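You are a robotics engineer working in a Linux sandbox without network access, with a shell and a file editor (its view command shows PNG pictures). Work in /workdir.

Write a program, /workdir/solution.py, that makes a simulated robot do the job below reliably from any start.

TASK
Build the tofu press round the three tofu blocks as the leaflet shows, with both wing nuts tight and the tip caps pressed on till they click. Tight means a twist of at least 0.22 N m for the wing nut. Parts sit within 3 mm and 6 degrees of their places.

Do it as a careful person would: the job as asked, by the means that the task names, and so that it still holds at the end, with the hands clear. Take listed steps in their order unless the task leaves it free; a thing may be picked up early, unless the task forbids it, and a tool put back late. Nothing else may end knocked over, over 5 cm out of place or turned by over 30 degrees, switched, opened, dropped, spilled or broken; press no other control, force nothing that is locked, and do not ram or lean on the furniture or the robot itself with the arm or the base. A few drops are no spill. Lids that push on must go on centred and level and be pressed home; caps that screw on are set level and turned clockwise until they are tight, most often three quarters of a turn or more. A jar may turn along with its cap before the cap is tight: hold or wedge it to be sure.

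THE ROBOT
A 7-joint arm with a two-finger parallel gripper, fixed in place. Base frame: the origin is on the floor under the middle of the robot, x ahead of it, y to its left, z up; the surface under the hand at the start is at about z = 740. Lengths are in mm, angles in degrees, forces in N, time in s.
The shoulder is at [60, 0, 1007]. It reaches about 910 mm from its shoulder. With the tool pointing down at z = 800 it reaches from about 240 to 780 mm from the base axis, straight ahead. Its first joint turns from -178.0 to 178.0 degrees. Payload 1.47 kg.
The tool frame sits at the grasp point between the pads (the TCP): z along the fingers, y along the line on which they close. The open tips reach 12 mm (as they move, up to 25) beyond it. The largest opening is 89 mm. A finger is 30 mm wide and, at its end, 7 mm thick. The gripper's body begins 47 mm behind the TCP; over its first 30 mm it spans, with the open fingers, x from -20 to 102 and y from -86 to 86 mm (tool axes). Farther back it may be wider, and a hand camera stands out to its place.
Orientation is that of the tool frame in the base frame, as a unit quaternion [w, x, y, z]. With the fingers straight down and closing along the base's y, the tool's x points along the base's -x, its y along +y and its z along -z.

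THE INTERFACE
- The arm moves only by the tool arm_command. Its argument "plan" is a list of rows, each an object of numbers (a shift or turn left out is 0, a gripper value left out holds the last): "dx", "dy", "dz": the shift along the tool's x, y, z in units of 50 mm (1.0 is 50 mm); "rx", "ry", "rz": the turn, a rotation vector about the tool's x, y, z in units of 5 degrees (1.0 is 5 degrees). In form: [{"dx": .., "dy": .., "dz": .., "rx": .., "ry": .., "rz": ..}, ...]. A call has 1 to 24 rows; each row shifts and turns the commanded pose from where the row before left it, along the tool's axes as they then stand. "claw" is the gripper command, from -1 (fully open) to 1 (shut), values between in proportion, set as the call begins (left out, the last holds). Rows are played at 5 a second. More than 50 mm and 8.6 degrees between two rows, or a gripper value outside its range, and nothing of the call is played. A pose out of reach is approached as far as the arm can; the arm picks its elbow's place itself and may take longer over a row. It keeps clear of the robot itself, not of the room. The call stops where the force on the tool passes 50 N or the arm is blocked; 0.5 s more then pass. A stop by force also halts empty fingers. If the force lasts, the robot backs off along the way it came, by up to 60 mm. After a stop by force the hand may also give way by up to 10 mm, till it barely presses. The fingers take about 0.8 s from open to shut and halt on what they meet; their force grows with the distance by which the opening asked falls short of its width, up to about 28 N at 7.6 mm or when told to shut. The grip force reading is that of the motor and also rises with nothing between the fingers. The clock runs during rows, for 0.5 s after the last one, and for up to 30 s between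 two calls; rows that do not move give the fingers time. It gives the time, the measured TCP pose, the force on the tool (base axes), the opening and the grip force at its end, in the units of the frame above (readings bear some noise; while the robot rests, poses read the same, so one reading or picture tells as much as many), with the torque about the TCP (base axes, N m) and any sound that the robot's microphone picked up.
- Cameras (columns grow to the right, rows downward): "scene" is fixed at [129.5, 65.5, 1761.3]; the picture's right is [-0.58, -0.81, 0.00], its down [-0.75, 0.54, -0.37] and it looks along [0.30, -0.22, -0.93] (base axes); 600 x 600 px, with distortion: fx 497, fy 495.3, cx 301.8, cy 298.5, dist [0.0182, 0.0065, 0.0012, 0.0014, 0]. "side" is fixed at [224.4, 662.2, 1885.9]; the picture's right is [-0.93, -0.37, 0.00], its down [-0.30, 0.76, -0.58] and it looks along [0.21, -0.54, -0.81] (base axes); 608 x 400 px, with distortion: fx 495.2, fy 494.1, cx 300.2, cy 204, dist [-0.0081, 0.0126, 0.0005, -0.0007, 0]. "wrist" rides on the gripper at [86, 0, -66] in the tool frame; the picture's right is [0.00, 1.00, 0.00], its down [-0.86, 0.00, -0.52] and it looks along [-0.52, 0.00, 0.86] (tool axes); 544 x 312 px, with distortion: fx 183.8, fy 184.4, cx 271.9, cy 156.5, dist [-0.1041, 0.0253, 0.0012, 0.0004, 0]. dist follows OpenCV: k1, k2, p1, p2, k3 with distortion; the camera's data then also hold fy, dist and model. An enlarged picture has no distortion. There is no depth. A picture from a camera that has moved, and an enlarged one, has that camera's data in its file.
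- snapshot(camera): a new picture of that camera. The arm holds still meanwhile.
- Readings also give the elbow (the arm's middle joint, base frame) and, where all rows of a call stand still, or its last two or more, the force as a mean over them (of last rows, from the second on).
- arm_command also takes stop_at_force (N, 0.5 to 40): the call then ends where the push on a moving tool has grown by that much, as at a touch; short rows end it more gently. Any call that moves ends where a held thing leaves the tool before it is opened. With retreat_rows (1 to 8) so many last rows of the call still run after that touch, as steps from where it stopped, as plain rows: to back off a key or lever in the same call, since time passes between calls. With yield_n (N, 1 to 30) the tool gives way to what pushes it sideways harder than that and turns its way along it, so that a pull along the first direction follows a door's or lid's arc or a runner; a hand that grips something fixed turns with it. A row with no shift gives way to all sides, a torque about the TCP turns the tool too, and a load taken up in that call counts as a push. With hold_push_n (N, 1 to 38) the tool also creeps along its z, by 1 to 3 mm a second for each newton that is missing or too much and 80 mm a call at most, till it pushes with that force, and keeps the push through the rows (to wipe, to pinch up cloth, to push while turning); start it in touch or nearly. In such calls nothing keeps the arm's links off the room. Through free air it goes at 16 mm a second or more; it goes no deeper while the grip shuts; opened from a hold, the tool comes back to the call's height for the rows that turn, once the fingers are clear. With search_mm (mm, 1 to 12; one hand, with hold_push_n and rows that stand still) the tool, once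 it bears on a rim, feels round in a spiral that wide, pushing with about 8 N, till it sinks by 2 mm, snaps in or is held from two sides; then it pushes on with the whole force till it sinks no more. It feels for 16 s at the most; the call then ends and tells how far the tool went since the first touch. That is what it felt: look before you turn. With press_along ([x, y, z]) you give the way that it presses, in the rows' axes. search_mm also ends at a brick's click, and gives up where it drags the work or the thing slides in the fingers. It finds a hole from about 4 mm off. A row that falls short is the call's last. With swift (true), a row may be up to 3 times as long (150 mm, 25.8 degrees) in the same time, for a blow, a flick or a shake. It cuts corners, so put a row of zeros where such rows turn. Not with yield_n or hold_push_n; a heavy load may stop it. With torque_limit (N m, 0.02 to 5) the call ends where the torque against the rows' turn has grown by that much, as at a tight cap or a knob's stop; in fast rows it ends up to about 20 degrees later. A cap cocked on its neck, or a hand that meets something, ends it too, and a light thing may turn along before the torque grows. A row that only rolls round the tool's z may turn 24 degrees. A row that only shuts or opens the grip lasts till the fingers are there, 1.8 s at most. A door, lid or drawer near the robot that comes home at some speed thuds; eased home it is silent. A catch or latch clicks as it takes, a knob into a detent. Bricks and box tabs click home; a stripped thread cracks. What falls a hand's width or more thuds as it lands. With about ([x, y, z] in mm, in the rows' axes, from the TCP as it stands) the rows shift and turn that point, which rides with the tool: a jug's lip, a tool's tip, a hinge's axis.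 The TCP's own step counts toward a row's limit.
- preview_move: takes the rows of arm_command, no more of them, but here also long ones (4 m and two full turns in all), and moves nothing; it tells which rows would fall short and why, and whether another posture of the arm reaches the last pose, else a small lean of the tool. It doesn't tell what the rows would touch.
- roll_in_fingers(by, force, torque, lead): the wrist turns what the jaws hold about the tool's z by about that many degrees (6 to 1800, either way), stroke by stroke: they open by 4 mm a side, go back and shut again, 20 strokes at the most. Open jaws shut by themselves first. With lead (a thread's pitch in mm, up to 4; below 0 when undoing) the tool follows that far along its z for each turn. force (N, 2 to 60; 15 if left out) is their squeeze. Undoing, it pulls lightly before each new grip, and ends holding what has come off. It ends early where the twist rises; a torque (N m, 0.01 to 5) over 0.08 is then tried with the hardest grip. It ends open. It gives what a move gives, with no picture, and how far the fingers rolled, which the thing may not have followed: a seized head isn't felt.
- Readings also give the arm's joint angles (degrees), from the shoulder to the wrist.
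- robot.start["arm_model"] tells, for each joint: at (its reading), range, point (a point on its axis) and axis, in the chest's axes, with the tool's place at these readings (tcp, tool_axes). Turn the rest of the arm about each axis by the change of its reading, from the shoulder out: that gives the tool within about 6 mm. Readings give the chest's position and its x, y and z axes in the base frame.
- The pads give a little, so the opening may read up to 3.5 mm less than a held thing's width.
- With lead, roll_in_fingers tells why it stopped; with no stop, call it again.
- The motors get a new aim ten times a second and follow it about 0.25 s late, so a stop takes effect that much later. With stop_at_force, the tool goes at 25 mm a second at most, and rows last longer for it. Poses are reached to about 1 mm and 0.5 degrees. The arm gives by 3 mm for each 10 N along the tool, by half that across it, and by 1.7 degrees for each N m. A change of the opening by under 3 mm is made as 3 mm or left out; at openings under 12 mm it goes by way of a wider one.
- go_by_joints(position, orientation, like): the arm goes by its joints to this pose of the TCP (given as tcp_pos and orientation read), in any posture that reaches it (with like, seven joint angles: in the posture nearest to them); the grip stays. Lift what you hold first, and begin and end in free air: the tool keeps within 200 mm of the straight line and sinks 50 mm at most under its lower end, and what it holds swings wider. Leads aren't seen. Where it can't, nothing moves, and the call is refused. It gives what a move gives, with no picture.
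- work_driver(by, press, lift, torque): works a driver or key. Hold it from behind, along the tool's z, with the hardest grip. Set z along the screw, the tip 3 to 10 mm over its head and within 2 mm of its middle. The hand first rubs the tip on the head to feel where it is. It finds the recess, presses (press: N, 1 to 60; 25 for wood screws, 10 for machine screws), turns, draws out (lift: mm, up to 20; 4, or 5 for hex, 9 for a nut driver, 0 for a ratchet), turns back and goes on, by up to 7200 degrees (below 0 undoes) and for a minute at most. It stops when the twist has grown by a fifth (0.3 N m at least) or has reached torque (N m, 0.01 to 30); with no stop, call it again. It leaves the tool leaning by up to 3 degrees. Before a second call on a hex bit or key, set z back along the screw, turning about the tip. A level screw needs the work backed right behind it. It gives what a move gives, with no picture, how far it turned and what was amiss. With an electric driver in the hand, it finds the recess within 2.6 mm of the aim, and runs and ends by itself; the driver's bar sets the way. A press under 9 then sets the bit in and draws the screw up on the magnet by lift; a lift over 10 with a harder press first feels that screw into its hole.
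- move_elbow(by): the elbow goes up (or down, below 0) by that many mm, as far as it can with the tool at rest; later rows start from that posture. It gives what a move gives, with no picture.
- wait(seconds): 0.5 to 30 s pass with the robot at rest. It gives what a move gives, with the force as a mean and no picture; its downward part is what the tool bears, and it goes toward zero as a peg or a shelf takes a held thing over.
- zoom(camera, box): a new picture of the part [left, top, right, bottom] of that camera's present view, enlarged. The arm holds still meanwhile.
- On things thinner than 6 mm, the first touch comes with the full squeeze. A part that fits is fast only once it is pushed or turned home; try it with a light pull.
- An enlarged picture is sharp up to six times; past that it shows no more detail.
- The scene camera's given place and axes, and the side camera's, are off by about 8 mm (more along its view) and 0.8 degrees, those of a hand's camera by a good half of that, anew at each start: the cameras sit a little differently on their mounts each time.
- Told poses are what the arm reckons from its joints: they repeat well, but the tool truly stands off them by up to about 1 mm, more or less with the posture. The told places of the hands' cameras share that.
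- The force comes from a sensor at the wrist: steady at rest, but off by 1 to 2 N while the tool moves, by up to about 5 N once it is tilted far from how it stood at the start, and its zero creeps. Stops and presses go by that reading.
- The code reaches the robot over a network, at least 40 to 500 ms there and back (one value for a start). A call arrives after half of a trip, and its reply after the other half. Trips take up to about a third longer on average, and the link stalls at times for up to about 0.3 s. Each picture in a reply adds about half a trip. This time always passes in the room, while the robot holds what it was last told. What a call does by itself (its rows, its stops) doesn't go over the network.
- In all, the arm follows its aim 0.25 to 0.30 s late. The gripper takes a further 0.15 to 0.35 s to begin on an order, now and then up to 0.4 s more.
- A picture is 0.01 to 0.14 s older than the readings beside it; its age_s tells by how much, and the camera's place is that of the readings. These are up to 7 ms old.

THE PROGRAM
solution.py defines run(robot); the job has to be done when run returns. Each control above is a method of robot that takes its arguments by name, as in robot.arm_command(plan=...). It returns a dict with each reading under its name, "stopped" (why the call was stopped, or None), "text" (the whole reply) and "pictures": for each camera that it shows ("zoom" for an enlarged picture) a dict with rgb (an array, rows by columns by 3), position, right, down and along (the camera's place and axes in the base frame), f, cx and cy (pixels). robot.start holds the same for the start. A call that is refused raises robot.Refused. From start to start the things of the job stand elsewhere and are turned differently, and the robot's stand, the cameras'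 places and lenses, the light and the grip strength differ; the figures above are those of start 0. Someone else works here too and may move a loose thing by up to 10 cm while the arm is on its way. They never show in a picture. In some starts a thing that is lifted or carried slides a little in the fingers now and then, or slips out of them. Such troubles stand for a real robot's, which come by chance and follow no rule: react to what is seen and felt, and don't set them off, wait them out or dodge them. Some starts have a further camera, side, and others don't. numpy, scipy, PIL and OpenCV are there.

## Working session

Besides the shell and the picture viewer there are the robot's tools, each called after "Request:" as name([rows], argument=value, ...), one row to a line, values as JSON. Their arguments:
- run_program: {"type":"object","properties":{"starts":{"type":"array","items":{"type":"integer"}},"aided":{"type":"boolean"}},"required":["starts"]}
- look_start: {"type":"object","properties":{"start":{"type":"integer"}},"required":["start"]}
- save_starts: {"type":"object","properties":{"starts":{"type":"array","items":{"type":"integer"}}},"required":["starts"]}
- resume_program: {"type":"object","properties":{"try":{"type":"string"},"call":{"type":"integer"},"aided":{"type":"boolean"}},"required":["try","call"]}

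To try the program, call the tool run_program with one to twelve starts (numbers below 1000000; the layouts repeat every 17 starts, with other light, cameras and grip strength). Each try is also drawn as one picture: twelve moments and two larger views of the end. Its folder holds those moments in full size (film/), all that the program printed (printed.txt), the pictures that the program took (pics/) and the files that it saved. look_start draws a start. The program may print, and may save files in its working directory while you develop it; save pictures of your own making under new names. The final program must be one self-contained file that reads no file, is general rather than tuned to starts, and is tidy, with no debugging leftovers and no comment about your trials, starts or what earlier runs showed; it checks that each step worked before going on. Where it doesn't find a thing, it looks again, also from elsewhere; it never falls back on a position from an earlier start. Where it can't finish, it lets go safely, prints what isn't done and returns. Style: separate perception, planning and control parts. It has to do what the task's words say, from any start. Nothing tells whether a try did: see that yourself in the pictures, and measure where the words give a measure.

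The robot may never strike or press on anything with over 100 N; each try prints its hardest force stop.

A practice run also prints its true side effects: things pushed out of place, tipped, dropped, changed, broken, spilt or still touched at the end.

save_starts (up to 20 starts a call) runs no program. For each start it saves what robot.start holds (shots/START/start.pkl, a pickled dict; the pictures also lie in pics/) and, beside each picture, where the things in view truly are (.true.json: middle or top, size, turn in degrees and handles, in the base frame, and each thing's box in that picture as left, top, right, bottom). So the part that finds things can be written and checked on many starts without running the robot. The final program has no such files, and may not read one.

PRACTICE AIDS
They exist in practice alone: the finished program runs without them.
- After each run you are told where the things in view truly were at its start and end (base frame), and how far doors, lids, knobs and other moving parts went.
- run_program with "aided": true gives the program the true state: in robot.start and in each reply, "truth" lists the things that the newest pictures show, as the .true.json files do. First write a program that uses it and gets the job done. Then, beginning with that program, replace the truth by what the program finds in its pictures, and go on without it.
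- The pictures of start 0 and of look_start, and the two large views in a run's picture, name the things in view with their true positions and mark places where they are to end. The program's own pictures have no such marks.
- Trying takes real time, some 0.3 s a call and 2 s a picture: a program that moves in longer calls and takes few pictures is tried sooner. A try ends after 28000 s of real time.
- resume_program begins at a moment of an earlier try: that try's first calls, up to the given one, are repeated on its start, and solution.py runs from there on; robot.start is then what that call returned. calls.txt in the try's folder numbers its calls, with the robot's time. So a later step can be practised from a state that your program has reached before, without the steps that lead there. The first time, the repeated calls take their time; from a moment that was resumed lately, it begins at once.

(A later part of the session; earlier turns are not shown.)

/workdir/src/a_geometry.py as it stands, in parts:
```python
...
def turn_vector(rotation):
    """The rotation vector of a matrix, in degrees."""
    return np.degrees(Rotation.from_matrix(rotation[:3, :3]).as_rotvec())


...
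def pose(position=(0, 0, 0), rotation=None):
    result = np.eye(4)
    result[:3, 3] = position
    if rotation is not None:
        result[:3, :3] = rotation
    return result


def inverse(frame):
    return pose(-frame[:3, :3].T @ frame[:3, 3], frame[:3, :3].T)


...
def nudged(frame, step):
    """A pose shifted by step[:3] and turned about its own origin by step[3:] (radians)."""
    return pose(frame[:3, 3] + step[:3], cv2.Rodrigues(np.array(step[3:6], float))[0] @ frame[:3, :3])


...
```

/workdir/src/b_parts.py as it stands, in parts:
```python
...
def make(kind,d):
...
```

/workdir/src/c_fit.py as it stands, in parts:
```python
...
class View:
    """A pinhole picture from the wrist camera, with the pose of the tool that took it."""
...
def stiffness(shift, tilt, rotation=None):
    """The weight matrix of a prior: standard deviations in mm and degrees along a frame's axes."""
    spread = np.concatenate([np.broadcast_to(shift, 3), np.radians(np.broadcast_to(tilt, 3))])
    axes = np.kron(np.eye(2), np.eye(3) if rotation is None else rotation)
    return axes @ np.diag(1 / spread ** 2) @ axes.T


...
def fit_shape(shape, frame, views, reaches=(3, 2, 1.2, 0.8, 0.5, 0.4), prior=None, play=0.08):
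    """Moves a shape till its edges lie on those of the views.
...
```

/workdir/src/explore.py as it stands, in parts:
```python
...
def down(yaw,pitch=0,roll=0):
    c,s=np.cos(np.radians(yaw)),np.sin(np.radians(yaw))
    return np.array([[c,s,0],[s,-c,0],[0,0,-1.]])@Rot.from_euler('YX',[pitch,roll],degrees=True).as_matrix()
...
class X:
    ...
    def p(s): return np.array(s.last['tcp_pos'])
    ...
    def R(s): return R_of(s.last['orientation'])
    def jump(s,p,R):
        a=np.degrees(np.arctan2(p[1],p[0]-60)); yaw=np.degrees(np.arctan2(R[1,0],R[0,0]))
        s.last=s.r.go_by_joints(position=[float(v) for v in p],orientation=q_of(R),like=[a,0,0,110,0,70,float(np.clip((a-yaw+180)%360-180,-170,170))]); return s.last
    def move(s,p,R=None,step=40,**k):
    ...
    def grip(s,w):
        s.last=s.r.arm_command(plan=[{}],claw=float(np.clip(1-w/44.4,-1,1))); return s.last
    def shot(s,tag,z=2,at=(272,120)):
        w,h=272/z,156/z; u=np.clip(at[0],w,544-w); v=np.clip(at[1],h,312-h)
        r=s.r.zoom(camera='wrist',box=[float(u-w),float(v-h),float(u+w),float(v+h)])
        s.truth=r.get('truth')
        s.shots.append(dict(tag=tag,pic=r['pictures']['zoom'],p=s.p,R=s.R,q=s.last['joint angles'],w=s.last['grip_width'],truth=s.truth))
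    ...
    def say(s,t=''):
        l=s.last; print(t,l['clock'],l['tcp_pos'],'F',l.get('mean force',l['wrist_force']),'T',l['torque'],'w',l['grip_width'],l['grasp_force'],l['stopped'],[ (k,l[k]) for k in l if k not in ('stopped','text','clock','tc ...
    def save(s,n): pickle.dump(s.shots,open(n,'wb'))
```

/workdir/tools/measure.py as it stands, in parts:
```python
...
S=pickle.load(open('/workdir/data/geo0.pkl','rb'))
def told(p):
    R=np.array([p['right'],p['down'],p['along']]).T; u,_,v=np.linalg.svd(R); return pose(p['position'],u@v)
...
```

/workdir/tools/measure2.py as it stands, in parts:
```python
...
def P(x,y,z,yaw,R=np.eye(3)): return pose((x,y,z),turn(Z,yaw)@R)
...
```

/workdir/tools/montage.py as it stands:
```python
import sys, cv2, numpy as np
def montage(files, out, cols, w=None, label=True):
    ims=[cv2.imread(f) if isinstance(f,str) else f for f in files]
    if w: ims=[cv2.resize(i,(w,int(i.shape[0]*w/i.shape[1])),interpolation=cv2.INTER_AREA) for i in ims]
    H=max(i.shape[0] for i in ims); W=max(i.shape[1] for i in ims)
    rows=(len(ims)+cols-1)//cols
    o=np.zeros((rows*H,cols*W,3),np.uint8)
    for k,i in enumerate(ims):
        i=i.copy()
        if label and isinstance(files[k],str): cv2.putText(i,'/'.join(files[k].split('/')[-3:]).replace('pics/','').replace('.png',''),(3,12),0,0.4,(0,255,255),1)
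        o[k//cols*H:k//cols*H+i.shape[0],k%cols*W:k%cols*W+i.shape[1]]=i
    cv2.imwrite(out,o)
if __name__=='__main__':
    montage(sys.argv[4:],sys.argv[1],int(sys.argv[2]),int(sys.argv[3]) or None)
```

View /tmp/m.png

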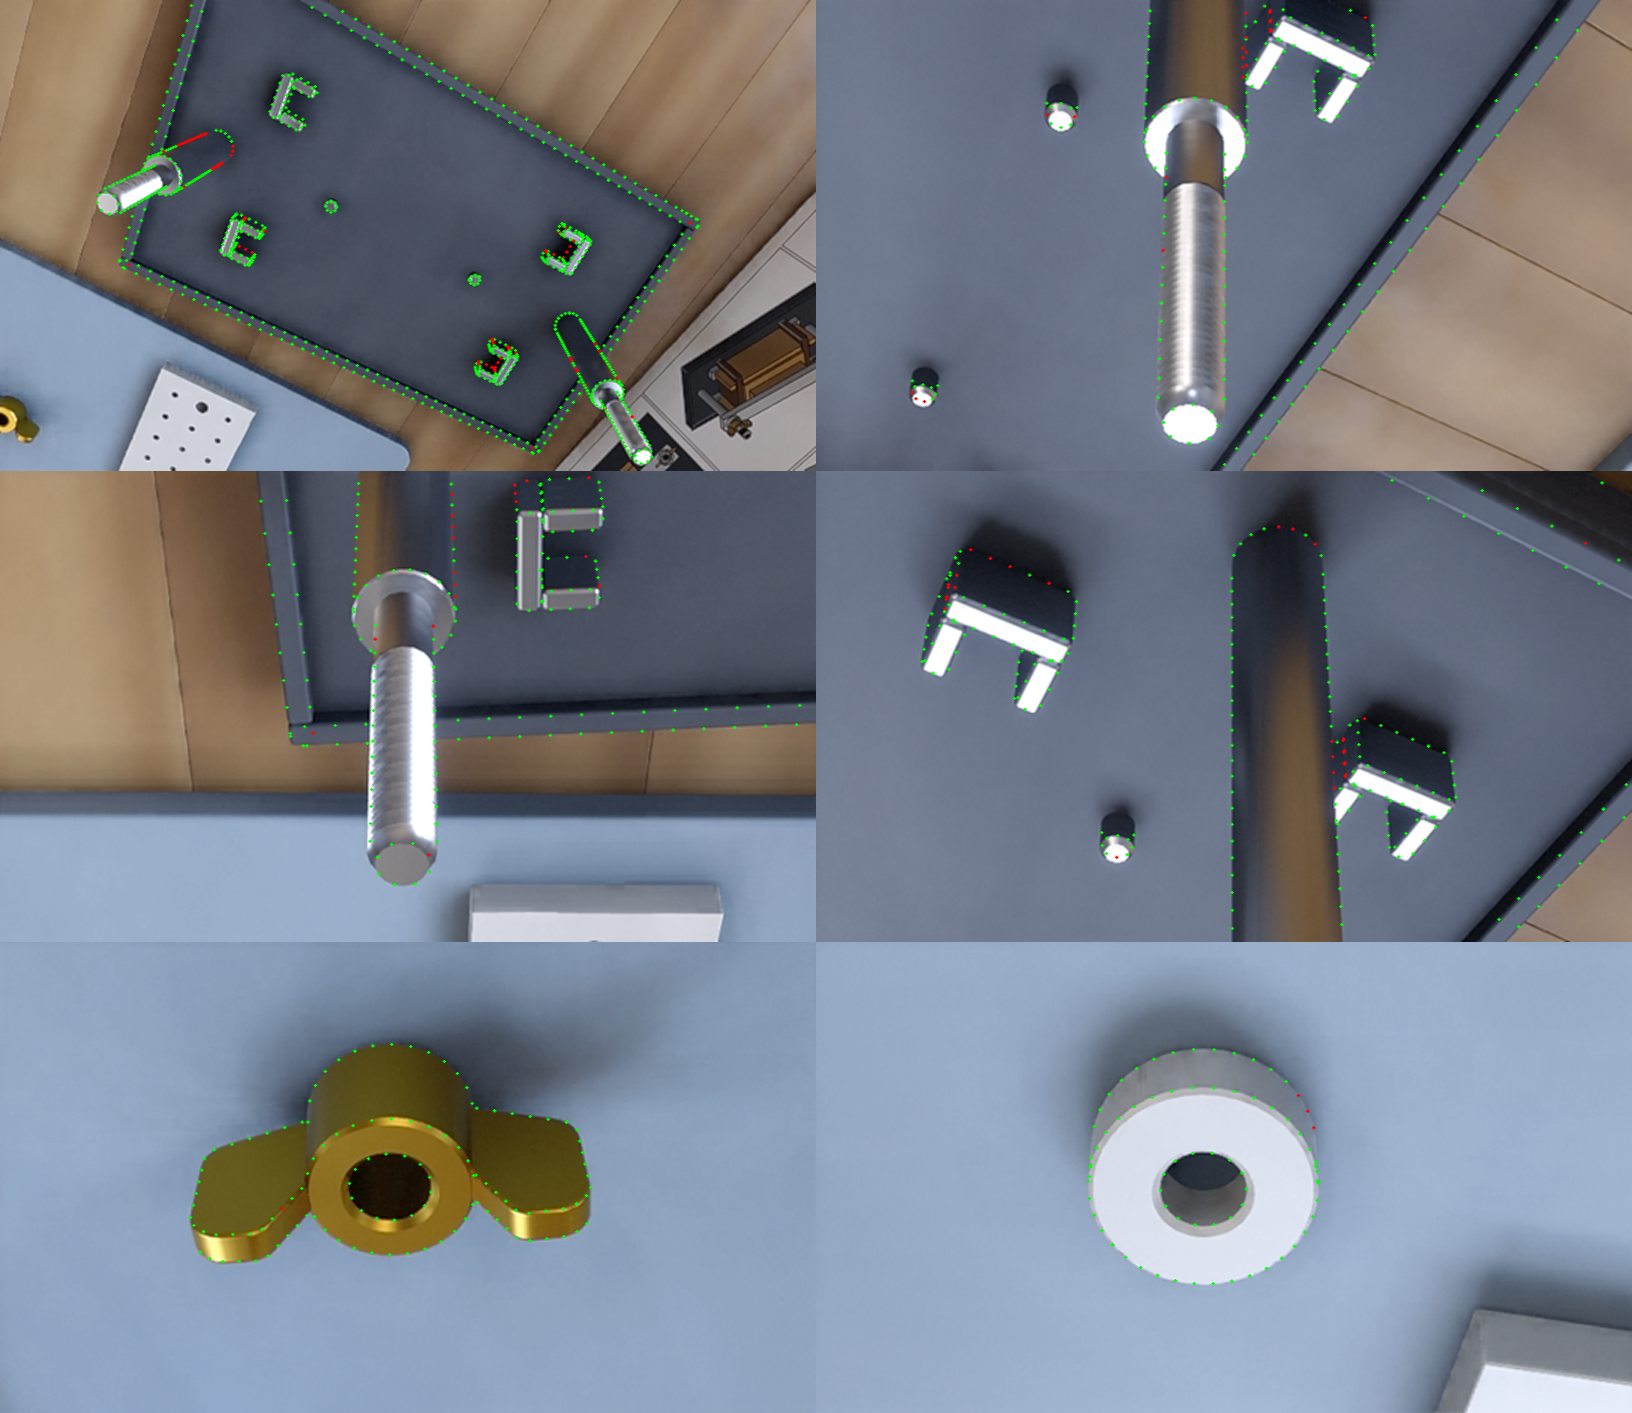

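```bash
cd /workdir && cp src/b_parts.py tools/dim_parts.py
cat > solution.py <<'EOF'
import sys; sys.path.insert(0,'/workdir/src')
from explore import *
def tip(w): return 12+np.sqrt(55**2-(w/2-8.94)**2)-42.04
def run(robot):
    x=X(robot)
    def rel(d,n=0,**k):
        l=x.R.T@np.array(d,float)/50
        x.last=robot.arm_command(plan=[dict(dx=float(l[0]),dy=float(l[1]),dz=float(l[2]))]+[{}]*n,**k)
    def servo(p,n=5,g=1.0):
        es=[]
        for i in range(n):
            e=np.array(p)-x.p; es.append(e.round(1).tolist())
            if np.hypot(*e[:2])<0.21 and i: break
            rel(e*g if i else e*0,2)
        print('servo',es)
    x.jump([594.5,-315.1,860],down(-76.3)); x.grip(62)
    x.move([594.5,-315.1,785],down(-76.3)); servo([594.5,-315.1,785])
    for w in (50.4,50,49.6,49.2):
        x.grip(56); x.grip(w); x.say('tofu %s'%w); rel([0,0,10],2); x.say('  lifted'); x.shot('tofu',3,(272,210)); print([t['centre'] for t in x.truth if t['name']=='tofu block']); rel([0,0,-10])
    x.grip(62); x.move([594.5,-315.1,860])
    x.jump([400,-350,800],down(-40)); x.grip(20); rel([0,0,-30],stop_at_force=3); x.say('touch 20'); rel([0,0,20]); x.grip(60); rel([0,0,-30],stop_at_force=3); x.say('touch 60'); rel([0,0,40])
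    post=np.array([543.64-98.1*np.cos(np.radians(3.15)),-77.97-98.1*np.sin(np.radians(3.15)),891.])
    def pick(p,yaw,w0,zb):
        x.jump([p[0],p[1],830],down(yaw)); x.grip(w0+12); t=[p[0],p[1],751+zb+tip(w0)]; x.move(t,down(yaw)); servo(t); x.grip(0); x.say('picked'); off=x.p-[p[0],p[1],751]
        x.move([p[0],p[1],960]); x.shot('held',6,(272,205)); return x.R.T@off
    def over(off,yaw):
        off=off*[1,0,1]; t=post+down(yaw)@off+[0,0,4]; x.jump(t+[0,0,30],down(yaw)); x.move(t,down(yaw)); servo(t,8); x.shot('over',6,(272,200))
    off=pick([445.48,-343.23],-40,24,1.5); over(off,-90)
    rel([0,0,-45],stop_at_force=5); x.say('washer down'); x.shot('w',6,(272,200)); x.grip(36); x.move(x.p+[0,0,90])
    off=pick([391.45,-279.14],-94.2,41,7); over(off,-90)
    rel([0,0,-20],stop_at_force=4); x.say('nut down'); x.shot('n',5,(272,195))
    for i in range(3):
        x.last=robot.roll_in_fingers(by=360,lead=1.25*(i+1),torque=0.3); x.say('roll'); print(x.last['text'].split('\n')[-3:],x.last['joint angles']); x.shot('n',5,(272,195)); print([t for t in x.truth if t['name']=='wing nut'])
    x.save('/workdir/data/exp1.pkl')
EOF
```

```text
(no output)
```

Request:
run_program(starts=[0], aided=true)

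```text
start 0: the program ran to its end; ended at 149 s after 85 calls; force stops 0; side effects: none; picture: runs/006_start0/film.png
truly, at the start (base frame, mm): tofu press base middle [543.0, -77.0, 815.0], turned 3.0 degrees; drain plate middle [488.0, -255.0, 755.0], turned -90.0 degrees; tofu block middle [594.0, -314.0, 771.0], turned 104.0 degrees; tofu block middle [750.0, -271.0, 761.0], turned -149.0 degrees; tofu block middle [604.0, -460.0, 761.0], turned -114.0 degrees; long wall middle [513.0, 210.0, 780.0], turned -88.0 degrees; short wall middle [393.0, 206.0, 780.0], turned -88.0 degrees; long wall middle [573.0, 213.0, 780.0], turned -88.0 degrees; short wall middle [453.0, 208.0, 780.0], turned -88.0 degrees; press block middle [422.0, -466.0, 762.0], turned 142.0 degrees; cross bar middle [300.0, 175.0, 760.0], turned 107.0 degrees; nylon washer middle [445.0, -342.0, 754.0], turned 37.0 degrees; nylon washer middle [300.0, -349.0, 754.0], turned 161.0 degrees; wing nut middle [303.0, -449.0, 752.0], turned 85.0 degrees; tip cap middle [326.0, -268.0, 758.0], turned 117.0 degrees; wing nut middle [391.0, -278.0, 760.0], turned 176.0 degrees
truly, at the end (base frame, mm): tofu press base middle [543.0, -77.0, 815.0], turned 3.0 degrees; drain plate middle [488.0, -255.0, 755.0], turned -90.0 degrees; tofu block middle [595.0, -314.0, 771.0], turned 104.0 degrees; tofu block middle [750.0, -271.0, 761.0], turned -149.0 degrees; tofu block middle [604.0, -460.0, 761.0], turned -114.0 degrees; long wall middle [513.0, 210.0, 780.0], turned -88.0 degrees; short wall middle [393.0, 206.0, 780.0], turned -88.0 degrees; long wall middle [573.0, 213.0, 780.0], turned -88.0 degrees; short wall middle [453.0, 208.0, 780.0], turned -88.0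 degrees; press block middle [422.0, -466.0, 762.0], turned 143.0 degrees; cross bar middle [300.0, 175.0, 760.0], turned 107.0 degrees; nylon washer middle [445.0, -82.0, 844.0], turned -12.0 degrees; nylon washer middle [300.0, -349.0, 754.0], turned 161.0 degrees; wing nut middle [303.0, -450.0, 752.0], turned 85.0 degrees; tip cap middle [326.0, -268.0, 758.0], turned 117.0 degrees; wing nut middle [445.0, -83.0, 878.0], turned 117.0 degrees
line, as far along as the tool got")]
servo [[-0.4, -0.2, 0.8], [-0.4, -0.1, 0.3], [-0.4, -0.1, 0.4], [0.3, 0.4, -0.9], [-0.2, -0.4, 0.1]]
picked 99.7 [391.0, -279.6, 781.7] F [-0.03, 0.08, -0.07] T [-0.02, -0.03, -0.01] w 41.1 27.8 None []
servo [[-0.5, -1.5, 0.2], [-0.4, -1.4, 0.3], [-0.7, 0.0, -0.6], [-0.0, -0.6, 0.3], [0.7, 0.1, 0.6], [-0.1, 0.8, -0.2], [-0.8, -0.3, -0.0], [0.7, 0.1, -0.0]]
nut down 121.3 [445.6, -83.3, 920.4] F [0.1, 0.0, -0.6] T [-0.02, 0.01, 0.0] w 41.1 27.3 stopped in row 1: the force on the tool changed by as much as was asked; the commanded pose now lies on the row's line, as far along as the tool got [('stopped in row 1', "the force on the tool changed by as much as was asked; the commanded pose now lies on the row's line, as far along as the tool got")]
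roll 141.6 [445.5, -83.5, 917.7] F [-0.02, 0.23, -0.37] T [-0.05, 0.0, 0.0] w 0.0 21.9 the grip shut on nothing [('fingers rolled', 60.0), ('strokes', 1)]
['fingers rolled: 60.0', 'strokes: 1', 'stopped: the grip shut on nothing'] [-4.6, -11.0, -7.5, 137.2, -1.6, 53.6, -40.8]
[{'name': 'wing nut', 'centre': [303.0, -450.0, 752.0], 'size': [41.0, 17.0, 20.0], 'yaw': 85.0, 'tilt': 17, 'foot_top_z': [736.0, 768.0]}, {'name': 'wing nut', 'centre': [445.0, -83.0, 878.0], 'size': [41.0, 17.0, 20.0], 'yaw': 117.0, 'tilt': 0, 'foot_top_z': [868.0, 888.0]}]
roll 144.7 [445.5, -83.5, 917.7] F [-0.02, 0.25, -0.38] T [-0.06, -0.01, 0.0] w 0.0 21.4 the jaws are shut, and hold nothing [('fingers rolled', 0.0), ('strokes', 0)]
['fingers rolled: 0.0', 'strokes: 0', 'stopped: the jaws are shut, and hold nothing'] [-4.6, -11.0, -7.5, 137.2, -1.6, 53.6, -40.9]
[{'name': 'wing nut', 'centre': [303.0, -450.0, 752.0], 'size': [41.0, 17.0, 20.0], 'yaw': 85.0, 'tilt': 17, 'foot_top_z': [736.0, 768.0]}, {'name': 'wing nut', 'centre': [445.0, -83.0, 878.0], 'size': [41.0, 17.0, 20.0], 'yaw': 117.0, 'tilt': 0, 'foot_top_z': [868.0, 888.0]}]
roll 147.8 [445.5, -83.5, 917.7] F [-0.04, 0.24, -0.35] T [-0.04, 0.0, 0.0] w 0.0 21.1 the jaws are shut, and hold nothing [('fingers rolled', 0.0), ('strokes', 0)]
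['fingers rolled: 0.0', 'strokes: 0', 'stopped: the jaws are shut, and hold nothing'] [-4.6, -11.0, -7.5, 137.2, -1.6, 53.6, -40.9]
[{'name': 'wing nut', 'centre': [303.0, -450.0, 752.0], 'size': [41.0, 17.0, 20.0], 'yaw': 85.0, 'tilt': 17, 'foot_top_z': [736.0, 768.0]}, {'name': 'wing nut', 'centre': [445.0, -83.0, 878.0], 'size': [41.0, 17.0, 20.0], 'yaw': 117.0, 'tilt': 0, 'foot_top_z': [868.0, 888.0]}]
```

```bash
cd /workdir && d=$(ls -d runs/* | tail -1); head -c 3800 $d/printed.txt; python3 tools/montage.py /tmp/m.png 3 450 $(ls $d/pics/*zoom.png | tail -12)
```

```text
servo [[-0.7, 0.4, -0.4], [-0.2, 0.3, -0.3], [-0.2, 0.3, -0.3], [0.6, -0.4, 0.7], [0.0, 0.2, -0.5]]
tofu 50.4 16.1 [594.6, -315.1, 785.4] F [-0.29, 0.2, 0.13] T [-0.05, -0.03, 0.0] w 50.7 0.8 None []
  lifted 17.6 [594.4, -315.1, 795.6] F [-0.01, 0.0, 0.07] T [-0.03, 0.01, -0.01] w 50.7 0.2 None []
[[595.0, -314.0, 771.0], [750.0, -271.0, 761.0], [604.0, -460.0, 761.0]]
tofu 50 22.1 [595.0, -315.3, 785.4] F [-0.17, -0.07, 0.06] T [0.0, -0.04, -0.01] w 50.1 0.0 None []
  lifted 23.7 [594.7, -314.9, 795.3] F [-0.01, 0.21, 0.42] T [-0.04, -0.05, 0.0] w 50.1 0.0 None []
[[595.0, -314.0, 771.0], [750.0, -271.0, 761.0], [604.0, -460.0, 761.0]]
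tofu 49.6 28.6 [594.2, -314.9, 784.7] F [0.11, 0.32, -0.05] T [-0.04, 0.0, 0.01] w 50.1 0.1 None []
  lifted 30.1 [594.8, -315.3, 795.6] F [-0.05, -0.06, 0.21] T [0.0, -0.03, -0.01] w 50.1 0.1 None []
[[595.0, -314.0, 771.0], [750.0, -271.0, 761.0], [604.0, -460.0, 761.0]]
tofu 49.2 35.1 [594.7, -315.4, 784.9] F [0.05, 0.01, 0.26] T [0.0, 0.0, -0.01] w 49.2 1.0 None []
  lifted 36.6 [595.0, -315.5, 794.6] F [-0.11, 0.12, -0.56] T [-0.02, -0.04, 0.0] w 49.2 1.1 None []
[[595.0, -314.0, 779.0], [750.0, -271.0, 761.0], [604.0, -460.0, 761.0]]
touch 20 48.2 [399.7, -350.7, 775.0] F [-0.4, 0.0, 0.3] T [0.02, -0.03, 0.0] w 20.1 0.0 stopped in row 1: the force on the tool changed by as much as was asked; the commanded pose now lies on the row's line, as far along as the tool got [('stopped in row 1', "the force on the tool changed by as much as was asked; the commanded pose now lies on the row's line, as far along as the tool got")]
touch 60 53.5 [399.4, -349.7, 770.5] F [-0.1, 0.0, 0.7] T [0.02, -0.02, 0.01] w 60.0 0.2 stopped in row 1: the force on the tool changed by as much as was asked; the commanded pose now lies on the row's line, as far along as the tool got [('stopped in row 1', "the force on the tool changed by as much as was asked; the commanded pose now lies on the row's line, as far along as the tool got")]
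servo [[0.1, 0.5, 0.3], [0.1, 0.3, 0.2], [0.1, 0.3, 0.2], [-0.7, -0.6, 0.3], [-0.2, 0.4, -0.8]]
picked 68.7 [444.7, -343.0, 777.2] F [-0.32, 0.31, -0.2] T [-0.06, -0.04, 0.0] w 24.0 27.3 None []
servo [[-0.0, 0.1, -0.1], [0.1, 0.1, 0.4]]
washer down 80.5 [445.7, -83.1, 915.9] F [-0.5, -0.4, -0.3] T [-0.02, -0.03, -0.01] w 24.0 28.0 stopped in row 1: the force on the tool changed by as much as was asked; the commanded pose now lies on the row's line, as far along as the tool got [('stopped in row 1', "the force on the tool changed by as much as was asked; the commanded pose now lies on the row's line, as far along as the tool got")]
servo [[-0.4, -0.2, 0.8], [-0.4, -0.1, 0.3], [-0.4, -0.1, 0.4], [0.3, 0.4, -0.9], [-0.2, -0.4, 0.1]]
picked 99.7 [391.0, -279.6, 781.7] F [-0.03, 0.08, -0.07] T [-0.02, -0.03, -0.01] w 41.1 27.8 None []
servo [[-0.5, -1.5, 0.2], [-0.4, -1.4, 0.3], [-0.7, 0.0, -0.6], [-0.0, -0.6, 0.3], [0.7, 0.1, 0.6], [-0.1, 0.8, -0.2], [-0.8, -0.3, -0.0], [0.7, 0.1, -0.0]]
nut down 121.3 [445.6, -83.3, 920.4] F [0.1, 0.0, -0.6] T [-0.02, 0.01, 0.0] w 41.1 27.3 stopped in row 1: the force on the tool changed by as much as was asked; the commanded pose now lies on the row's line, as far along as the tool got [('stopped in row 1', "the force on the tool changed by as much as was asked; the commanded pose now lies on the row's line, as far along as the tool got")]
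roll 141.6 [445.5, -83.5, 917.7] F [-0.02, 0.23, -0.37] T [-0.05, 0.0, 0.0] w 0.0 21.9 the grip shut on nothing [('fingers rolled', 60.0), ('strokes', 1)]
['fingers rolled: 60.0', 'strokes: 1', 'stopped: the grip shut on nothing'] [-4.6, -11.0, -7.5, 137.2, -1.6, 53.6, -40.8]
[{'name': 'wing nut', 'centre': [303.0, -450.0, 752.0], 'size': [41.0, 17.0, 20.0], 'yaw': 85.0, 'tilt': 17, 'foot_top_z': [736.0, 768.0]}, {'name'
```

View /tmp/m.png

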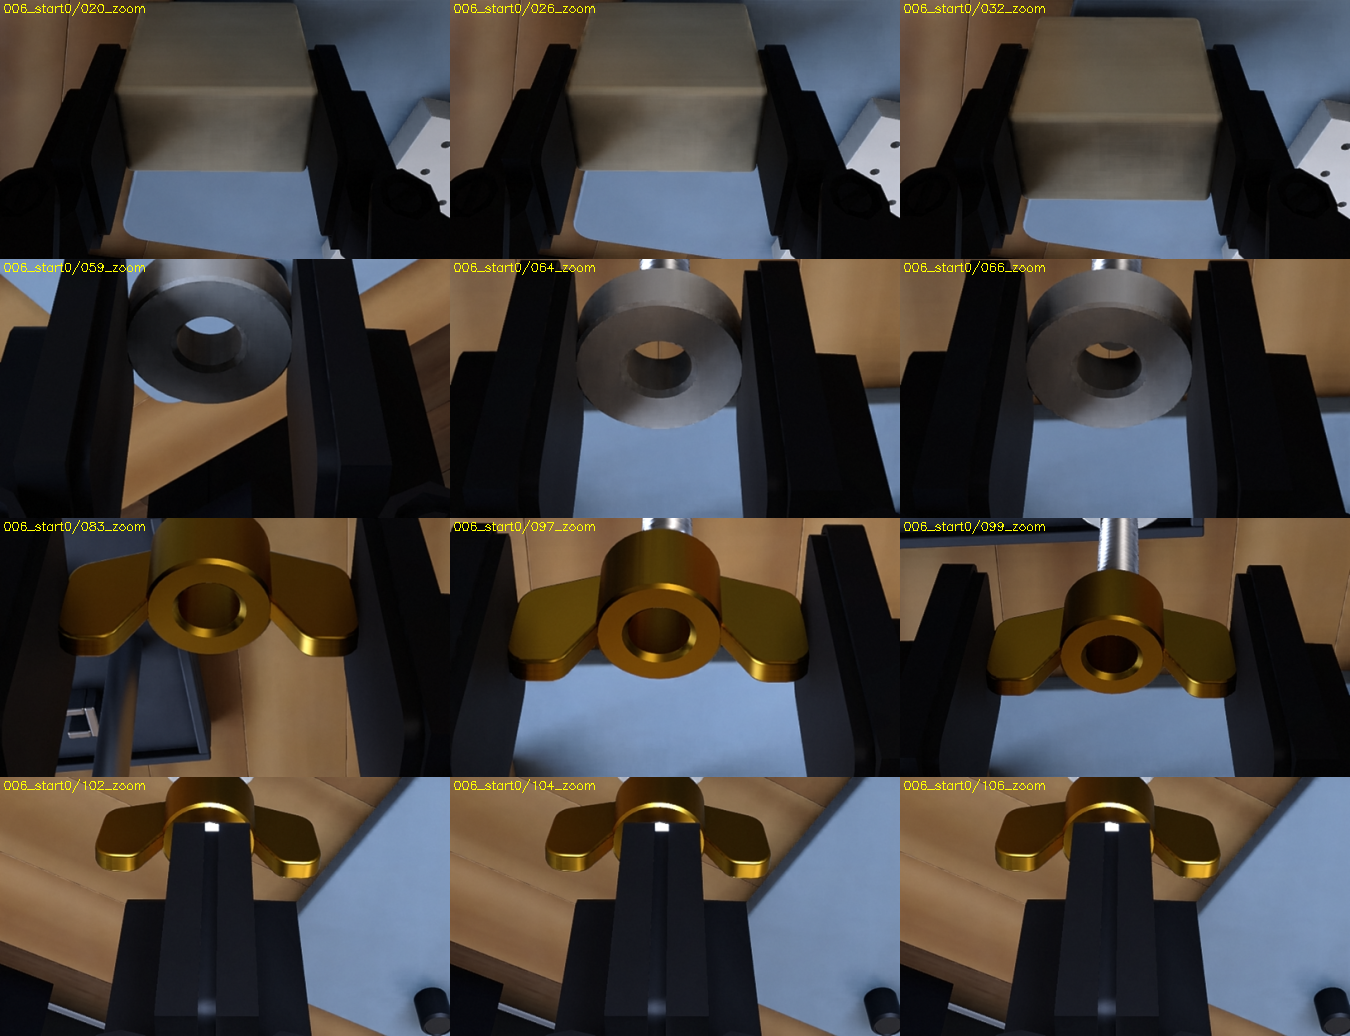

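```bash
cd /workdir/tools && python3 - <<'EOF'
from measure import *
np.set_printoptions(suppress=True,linewidth=150)
N=pose([86.5,0,-66.5],np.array([[0,-.8557,-.5175],[1,0,0],[0,-.5175,.8557]]))
for s in pickle.load(open('/workdir/data/exp1.pkl','rb'))+S[56:]:
    T=told(s['pic'])@inverse(N); d=inverse(pose(s['p'],s['R']))@T
    print(s['tag'],s['p'],d[:3,3].round(2),turn_vector(d).round(2))
EOF
cd /workdir; cat runs/006_start0/calls.txt | tail -8 | cut -c1-150; cat > solution.py <<'EOF'
import sys; sys.path.insert(0,'/workdir/src')
from explore import *
def run(robot):
    x=X(robot)
    x.jump([500,-200,900],down(0))
    def rows(rs,t,**k):
        x.last=robot.arm_command(plan=rs,**k); print(t,x.last['tcp_pos'],x.last['orientation'],x.last['joint angles'])
    for i in range(3): rows([{}]*3,'still')
    for i in range(8): rows([{'dy':0.004},{}],'y.2')
    for i in range(8): rows([{'dx':0.004},{}],'x.2')
    for i in range(6): rows([{'dz':0.04},{}],'z2')
    for i in range(4): rows([{'dz':0.01}]*8,'z4slow')
    for i in range(4): rows([{'dy':0.1},{'dy':-.1},{},{}],'wig')
    for i in range(4): rows([{'dy':0.06},{},{'dy':-.03},{'dy':-.015},{'dy':-.01},{'dy':-.005},{},{}],'ease')
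    for i in range(3): rows([{}]*10,'still')
EOF
```

```text
tofu [ 594.4 -315.1  795.6] [ 0.55 -0.64  0.11] [ 0.1   0.06 -0.03]
tofu [ 594.7 -314.9  795.3] [ 0.81 -0.48  0.11] [ 0.11  0.06 -0.04]
tofu [ 594.8 -315.3  795.6] [ 0.84 -0.55  0.11] [ 0.09  0.06 -0.03]
tofu [ 595.  -315.5  794.6] [ 0.8  -0.41 -0.21] [ 0.05  0.05 -0.03]
held [ 446.2 -344.3  959.4] [ 0.77 -0.46  1.01] [ 0.05  0.03 -0.07]
over [445.6 -82.8 920.8] [ 0.58 -0.43  0.01] [0.1  0.06 0.01]
w [445.7 -83.1 915.9] [ 0.32 -0.94 -0.44] [0.11 0.09 0.02]
held [ 391.1 -278.4  959.4] [ 1.13 -1.33 -0.67] [ 0.26 -0.02 -0.01]
over [445.8 -83.2 925.6] [ 0.62 -0.38 -0.31] [ 0.    0.03 -0.1 ]
n [445.6 -83.3 920.4] [ 0.73 -0.66 -0.3 ] [-0.    0.03  0.06]
n [445.5 -83.5 917.7] [ 0.22  0.94 -0.05] [ 0.02  0.12 -0.  ]
n [445.5 -83.5 917.7] [ 0.22  0.94 -0.05] [ 0.03  0.12 -0.  ]
n [445.5 -83.5 917.7] [ 0.22  0.94 -0.05] [ 0.03  0.12 -0.  ]
grip [ 399.2 -300.2  900.1] [ 0.77 -0.01 -0.02] [0.06 0.05 0.07]
grip [ 399.2 -300.2  900.2] [0.88 0.   0.01] [0.06 0.07 0.06]
grip [ 399.2 -300.2  900.2] [0.88 0.   0.01] [0.06 0.07 0.06]
grip [ 399.2 -300.2  900.2] [0.88 0.   0.01] [0.06 0.07 0.06]
grip [ 399.2 -300.2  900.2] [0.88 0.   0.01] [0.06 0.07 0.06]
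grip [ 399.2 -300.2  900.2] [0.88 0.01 0.01] [0.06 0.07 0.06]
78 121.3 s arm_command
79 121.8 s zoom
80 141.6 s roll_in_fingers
81 142.1 s zoom
82 144.7 s roll_in_fingers
83 145.1 s zoom
84 147.8 s roll_in_fingers
85 148.2 s zoom
```

Request:
run_program(starts=[0], aided=true)

```text
start 0: the program ran to its end; ended at 76 s after 41 calls; force stops 0; side effects: none; picture: runs/007_start0/film.png
truly, at the start (base frame, mm): tofu press base middle [543.0, -77.0, 815.0], turned 3.0 degrees; drain plate middle [488.0, -255.0, 755.0], turned -90.0 degrees; tofu block middle [594.0, -314.0, 771.0], turned 104.0 degrees; tofu block middle [750.0, -271.0, 761.0], turned -149.0 degrees; tofu block middle [604.0, -460.0, 761.0], turned -114.0 degrees; long wall middle [513.0, 210.0, 780.0], turned -88.0 degrees; short wall middle [393.0, 206.0, 780.0], turned -88.0 degrees; long wall middle [573.0, 213.0, 780.0], turned -88.0 degrees; short wall middle [453.0, 208.0, 780.0], turned -88.0 degrees; press block middle [422.0, -466.0, 762.0], turned 142.0 degrees; cross bar middle [300.0, 175.0, 760.0], turned 107.0 degrees; nylon washer middle [445.0, -342.0, 754.0], turned 37.0 degrees; nylon washer middle [300.0, -349.0, 754.0], turned 161.0 degrees; wing nut middle [303.0, -449.0, 752.0], turned 85.0 degrees; tip cap middle [326.0, -268.0, 758.0], turned 117.0 degrees; wing nut middle [391.0, -278.0, 760.0], turned 176.0 degrees
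truly, at the end (base frame, mm): tofu press base middle [543.0, -77.0, 815.0], turned 3.0 degrees; drain plate middle [488.0, -255.0, 755.0], turned -90.0 degrees; tofu block middle [594.0, -314.0, 771.0], turned 104.0 degrees; tofu block middle [750.0, -271.0, 761.0], turned -149.0 degrees; tofu block middle [604.0, -460.0, 761.0], turned -114.0 degrees; long wall middle [513.0, 210.0, 780.0], turned -88.0 degrees; short wall middle [393.0, 206.0, 780.0], turned -88.0 degrees; long wall middle [573.0, 213.0, 780.0], turned -88.0 degrees; short wall middle [453.0, 208.0, 780.0], turned -88.0 degrees; press block middle [422.0, -466.0, 762.0], turned 142.0 degrees; cross bar middle [300.0, 175.0, 760.0], turned 107.0 degrees; nylon washer middle [445.0, -342.0, 754.0], turned 37.0 degrees; nylon washer middle [300.0, -349.0, 754.0], turned 161.0 degrees; wing nut middle [303.0, -449.0, 752.0], turned 85.0 degrees; tip cap middle [326.0, -268.0, 758.0], turned 117.0 degrees; wing nut middle [391.0, -278.0, 760.0], turned 176.0 degrees
-201.5, 900.4] [0.002, 1.0, 0.001, 0.0] [-30.6, 7.1, 6.3, 119.9, -1.3, 52.9, -23.7]
x.2 [500.9, -201.5, 900.4] [0.002, 1.0, 0.001, 0.0] [-30.6, 7.1, 6.3, 119.9, -1.2, 52.9, -23.7]
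x.2 [500.9, -201.5, 900.4] [0.002, 1.0, 0.001, 0.0] [-30.6, 7.1, 6.3, 119.9, -1.3, 52.9, -23.7]
x.2 [500.9, -201.5, 900.4] [0.002, 1.0, 0.001, 0.0] [-30.6, 7.1, 6.3, 119.9, -1.2, 52.9, -23.7]
x.2 [500.9, -201.5, 900.4] [0.002, 1.0, 0.001, 0.0] [-30.6, 7.1, 6.3, 119.9, -1.3, 52.9, -23.7]
z2 [501.3, -201.8, 898.1] [0.002, 1.0, 0.001, 0.0] [-30.5, 7.4, 6.2, 120.0, -1.3, 52.6, -23.7]
z2 [501.1, -201.9, 896.0] [0.002, 1.0, 0.001, 0.0] [-30.5, 7.5, 6.2, 120.2, -1.3, 52.2, -23.6]
z2 [501.2, -201.8, 894.1] [0.002, 1.0, 0.001, 0.0] [-30.5, 7.7, 6.2, 120.3, -1.3, 51.9, -23.6]
z2 [501.5, -201.9, 891.9] [0.002, 1.0, 0.001, 0.0] [-30.5, 7.9, 6.2, 120.4, -1.4, 51.6, -23.6]
z2 [501.4, -201.8, 890.2] [0.002, 1.0, 0.001, 0.0] [-30.5, 8.1, 6.2, 120.5, -1.4, 51.3, -23.6]
z2 [501.4, -202.0, 888.0] [0.002, 1.0, 0.001, 0.0] [-30.5, 8.3, 6.2, 120.7, -1.4, 51.0, -23.6]
z4slow [501.7, -201.9, 883.7] [0.002, 1.0, 0.001, 0.0] [-30.4, 8.6, 6.1, 121.0, -1.5, 50.3, -23.5]
z4slow [501.4, -201.9, 880.1] [0.002, 1.0, 0.001, 0.0] [-30.4, 8.9, 6.1, 121.3, -1.5, 49.8, -23.5]
z4slow [501.0, -201.9, 875.8] [0.002, 1.0, 0.001, 0.0] [-30.4, 9.3, 6.1, 121.6, -1.6, 49.1, -23.4]
z4slow [501.7, -201.1, 872.0] [0.003, 1.0, 0.001, 0.0] [-30.3, 9.7, 6.1, 121.8, -1.7, 48.5, -23.3]
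wig [501.7, -201.7, 872.1] [0.003, 1.0, 0.001, 0.0] [-30.3, 9.7, 6.0, 121.7, -1.7, 48.5, -23.3]
wig [501.4, -201.5, 872.2] [0.003, 1.0, 0.001, 0.0] [-30.3, 9.6, 6.0, 121.8, -1.6, 48.5, -23.3]
wig [501.6, -201.7, 872.2] [0.003, 1.0, 0.001, 0.0] [-30.2, 9.7, 5.9, 121.8, -1.6, 48.5, -23.4]
wig [502.0, -201.7, 872.4] [0.003, 1.0, 0.001, 0.0] [-30.2, 9.7, 5.9, 121.7, -1.6, 48.6, -23.3]
ease [501.9, -202.0, 872.4] [0.003, 1.0, 0.001, 0.0] [-30.2, 9.7, 5.9, 121.7, -1.6, 48.6, -23.4]
ease [501.5, -202.2, 872.4] [0.003, 1.0, 0.001, 0.0] [-30.2, 9.7, 5.8, 121.7, -1.6, 48.6, -23.4]
ease [501.5, -202.1, 872.2] [0.003, 1.0, 0.001, 0.0] [-30.2, 9.7, 5.8, 121.8, -1.6, 48.5, -23.4]
ease [501.6, -202.1, 872.2] [0.003, 1.0, 0.001, 0.0] [-30.1, 9.7, 5.8, 121.7, -1.6, 48.5, -23.4]
still [501.6, -202.1, 872.2] [0.003, 1.0, 0.001, 0.0] [-30.1, 9.7, 5.8, 121.7, -1.6, 48.5, -23.4]
still [501.6, -202.1, 872.2] [0.003, 1.0, 0.001, 0.0] [-30.1, 9.7, 5.8, 121.7, -1.6, 48.5, -23.4]
still [501.6, -202.1, 872.2] [0.003, 1.0, 0.001, 0.0] [-30.1, 9.7, 5.8, 121.7, -1.6, 48.5, -23.4]
```

```bash
cd /workdir; cat > solution.py <<'EOF'
import sys; sys.path.insert(0,'/workdir/src')
from explore import *
def run(robot):
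    x=X(robot)
    x.jump([470,-255,860],down(0)); c=np.array([470,-255,860.])
    def rows(rs,t,**k):
        x.last=robot.arm_command(plan=rs,**k)
        for r in rs: c[:]+=down(0)@[r.get('dx',0),r.get('dy',0),r.get('dz',0)]*50
        x.shot(t,4,(272,135)); x.shots[-1]['cmd']=c.copy()
    for i in range(2): rows([{}]*3,'still')
    for i in range(6): rows([{'dy':0.004},{}],'y.2')
    for i in range(6): rows([{'dx':0.004},{}],'x.2')
    for i in range(4): rows([{'dz':0.04},{}],'z2')
    for i in range(4): rows([{'dy':0.1},{'dy':-.1},{},{}],'wig')
    for i in range(4): rows([{'dy':1},{'dy':1},{'dx':-1},{'dy':-1},{'dy':-1},{'dx':1}]+[{}]*i,'big%d'%i)
    for i in range(3):
        x.jump([400+50*i,-100*i,960],down(40*i)); x.jump([470,-255,860],down(0)); c[:]=[470,-255,860]; rows([{}],'jump')
    x.save('/workdir/data/exp2.pkl')
EOF
cat > tools/exp2.py <<'EOF'
from measure2 import *
np.set_printoptions(suppress=True,linewidth=150,formatter={'float':lambda v:'%5.2f'%v})
N=pose([86.5,0,-66.5],np.array([[0,-.8557,-.5175],[1,0,0],[0,-.5175,.8557]]))
mount=nudged(np.eye(4),np.r_[2,3.48,-6.85,np.radians([.097,.089,-.208])])
T0=P(488.52,-256.14,756.13,-90.08); sh=make('plate',DIM['plate'])
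for s in pickle.load(open('/workdir/data/exp2.pkl','rb')):
    T=told(s['pic'])@inverse(N)
    v=View(s['pic']['rgb'],s['pic']['f'],(s['pic']['cx'],s['pic']['cy']),told(s['pic']),mount,89)
    f=fit_shape(sh,T0,[v],prior=(T0,stiffness(10,1e-4)))
    print('%6s'%s['tag'],'tcp',s['p']-s['cmd'],'cam',T[:3,3]-s['cmd'],'vis',T[:3,3]-(f.frame[:3,3]-T0[:3,3])-s['cmd'],'rot',turn_vector(T[:3,:3]@np.diag([1,-1,-1])))
EOF
```

```text
(no output)
```

Request:
run_program(starts=[0])

```text
start 0: the program ran to its end; ended at 83 s after 65 calls; force stops 0; side effects: none; picture: runs/008_start0/film.png
truly, at the start (base frame, mm): tofu press base middle [543.0, -77.0, 815.0], turned 3.0 degrees; drain plate middle [488.0, -255.0, 755.0], turned -90.0 degrees; tofu block middle [594.0, -314.0, 771.0], turned 104.0 degrees; tofu block middle [750.0, -271.0, 761.0], turned -149.0 degrees; tofu block middle [604.0, -460.0, 761.0], turned -114.0 degrees; long wall middle [513.0, 210.0, 780.0], turned -88.0 degrees; short wall middle [393.0, 206.0, 780.0], turned -88.0 degrees; long wall middle [573.0, 213.0, 780.0], turned -88.0 degrees; short wall middle [453.0, 208.0, 780.0], turned -88.0 degrees; press block middle [422.0, -466.0, 762.0], turned 142.0 degrees; cross bar middle [300.0, 175.0, 760.0], turned 107.0 degrees; nylon washer middle [445.0, -342.0, 754.0], turned 37.0 degrees; nylon washer middle [300.0, -349.0, 754.0], turned 161.0 degrees; wing nut middle [303.0, -449.0, 752.0], turned 85.0 degrees; tip cap middle [326.0, -268.0, 758.0], turned 117.0 degrees; wing nut middle [391.0, -278.0, 760.0], turned 176.0 degrees
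truly, at the end (base frame, mm): tofu press base middle [543.0, -77.0, 815.0], turned 3.0 degrees; drain plate middle [488.0, -255.0, 755.0], turned -90.0 degrees; tofu block middle [594.0, -314.0, 771.0], turned 104.0 degrees; tofu block middle [750.0, -271.0, 761.0], turned -149.0 degrees; tofu block middle [604.0, -460.0, 761.0], turned -114.0 degrees; long wall middle [513.0, 210.0, 780.0], turned -88.0 degrees; short wall middle [393.0, 206.0, 780.0], turned -88.0 degrees; long wall middle [573.0, 213.0, 780.0], turned -88.0 degrees; short wall middle [453.0, 208.0, 780.0], turned -88.0 degrees; press block middle [422.0, -466.0, 762.0], turned 142.0 degrees; cross bar middle [300.0, 175.0, 760.0], turned 107.0 degrees; nylon washer middle [445.0, -342.0, 754.0], turned 37.0 degrees; nylon washer middle [300.0, -349.0, 754.0], turned 161.0 degrees; wing nut middle [303.0, -449.0, 752.0], turned 85.0 degrees; tip cap middle [326.0, -268.0, 758.0], turned 117.0 degrees; wing nut middle [391.0, -278.0, 760.0], turned 176.0 degrees
```

```bash
cd /workdir/tools; python3 exp2.py
```

```text
 still tcp [ 0.10 -0.50  0.00] cam [ 0.80 -1.20  0.07] vis [ 0.63 -1.20  0.41] rot [-0.01 -0.09 -0.14]
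 still tcp [ 0.10 -0.50  0.00] cam [ 0.80 -1.20  0.07] vis [ 0.63 -1.22  0.41] rot [-0.01 -0.09 -0.14]
   y.2 tcp [ 0.10 -0.30 -0.10] cam [ 0.80 -1.01  0.07] vis [ 0.64 -1.00  0.40] rot [-0.01 -0.09 -0.13]
   y.2 tcp [ 0.10 -0.10  0.00] cam [ 0.80 -0.80  0.07] vis [ 0.62 -0.82  0.40] rot [-0.01 -0.09 -0.14]
   y.2 tcp [ 0.10  0.10 -0.10] cam [ 0.80 -0.60  0.07] vis [ 0.63 -0.63  0.41] rot [-0.01 -0.09 -0.14]
   y.2 tcp [ 0.10  0.30 -0.10] cam [ 0.80 -0.40  0.07] vis [ 0.63 -0.41  0.41] rot [-0.01 -0.09 -0.14]
   y.2 tcp [ 0.10  0.50 -0.10] cam [ 0.80 -0.20  0.07] vis [ 0.63 -0.22  0.40] rot [-0.01 -0.09 -0.14]
   y.2 tcp [-0.40 -0.30 -0.10] cam [ 0.10 -0.62  0.17] vis [ 0.04 -0.80  0.39] rot [-0.02 -0.09 -0.14]
   x.2 tcp [-0.50 -0.20 -0.10] cam [-0.10 -0.62  0.17] vis [-0.15 -0.80  0.39] rot [-0.02 -0.09 -0.14]
   x.2 tcp [ 0.70  0.10 -0.10] cam [ 1.21 -0.61  0.26] vis [ 1.05 -0.61  0.38] rot [ 0.00 -0.09 -0.13]
   x.2 tcp [ 0.40 -0.00 -0.10] cam [ 1.01 -0.61  0.26] vis [ 0.85 -0.63  0.41] rot [ 0.00 -0.09 -0.13]
   x.2 tcp [ 0.20 -0.00 -0.10] cam [ 0.81 -0.61  0.26] vis [ 0.64 -0.62  0.40] rot [ 0.00 -0.09 -0.13]
   x.2 tcp [ 0.00 -0.00 -0.10] cam [ 0.61 -0.60  0.26] vis [ 0.45 -0.64  0.41] rot [ 0.00 -0.09 -0.13]
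   x.2 tcp [-0.20 -0.00 -0.10] cam [ 0.41 -0.61  0.26] vis [ 0.24 -0.63  0.40] rot [ 0.00 -0.09 -0.13]
    z2 tcp [-0.10  0.10 -0.10] cam [ 0.41 -0.30 -0.04] vis [ 0.25 -0.61  0.40] rot [-0.01 -0.10 -0.14]
    z2 tcp [-0.30  0.10 -0.30] cam [ 0.29 -0.32  0.08] vis [ 0.29 -0.60  0.43] rot [-0.02 -0.08 -0.13]
    z2 tcp [-0.10  0.10 -0.20] cam [ 0.40 -0.55 -0.03] vis [ 0.28 -0.61  0.43] rot [-0.02 -0.09 -0.12]
    z2 tcp [-0.10  0.10 -0.40] cam [ 0.60 -0.54 -0.13] vis [ 0.46 -0.72  0.28] rot [-0.02 -0.09 -0.13]
   wig tcp [-0.10 -0.00 -0.30] cam [ 0.50 -0.72 -0.23] vis [ 0.41 -0.86  0.25] rot [-0.02 -0.09 -0.13]
   wig tcp [-0.60  0.10 -0.40] cam [ 0.10 -0.62 -0.23] vis [-0.08 -0.83  0.22] rot [-0.02 -0.09 -0.13]
   wig tcp [ 0.10 -0.10 -0.20] cam [ 0.69 -0.73 -0.22] vis [ 0.57 -0.91  0.29] rot [-0.02 -0.08 -0.13]
   wig tcp [ 0.20  0.10 -0.30] cam [ 0.90 -0.62 -0.23] vis [ 0.75 -0.76  0.27] rot [-0.02 -0.09 -0.13]
  big0 tcp [ 0.10 -0.20 -0.20] cam [ 0.79 -0.51 -0.42] vis [ 0.63 -0.65  0.03] rot [-0.01 -0.08 -0.13]
  big1 tcp [-0.20  0.30 -0.10] cam [ 0.49 -0.32  0.18] vis [ 0.33 -0.50  0.64] rot [-0.02 -0.08 -0.13]
  big2 tcp [-0.20  0.10 -0.30] cam [ 0.51 -0.52 -0.04] vis [ 0.32 -0.74  0.39] rot [-0.02 -0.09 -0.13]
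  big3 tcp [ 0.10  0.30 -0.20] cam [ 0.81 -0.42 -0.14] vis [ 0.62 -0.59  0.36] rot [-0.02 -0.09 -0.13]
  jump tcp [ 0.30 -0.10  0.30] cam [ 1.01 -0.76  0.52] vis [ 0.78 -0.96  0.84] rot [ 0.16  0.08 -0.03]
  jump tcp [-0.20  0.30  0.10] cam [ 0.58 -0.37  0.16] vis [ 0.42 -0.65  0.49] rot [ 0.23 -0.16  0.23]
  jump tcp [ 0.00 -0.40 -0.20] cam [ 0.42 -0.89  0.00] vis [ 0.38 -1.07  0.32] rot [ 0.10  0.07  0.01]
```

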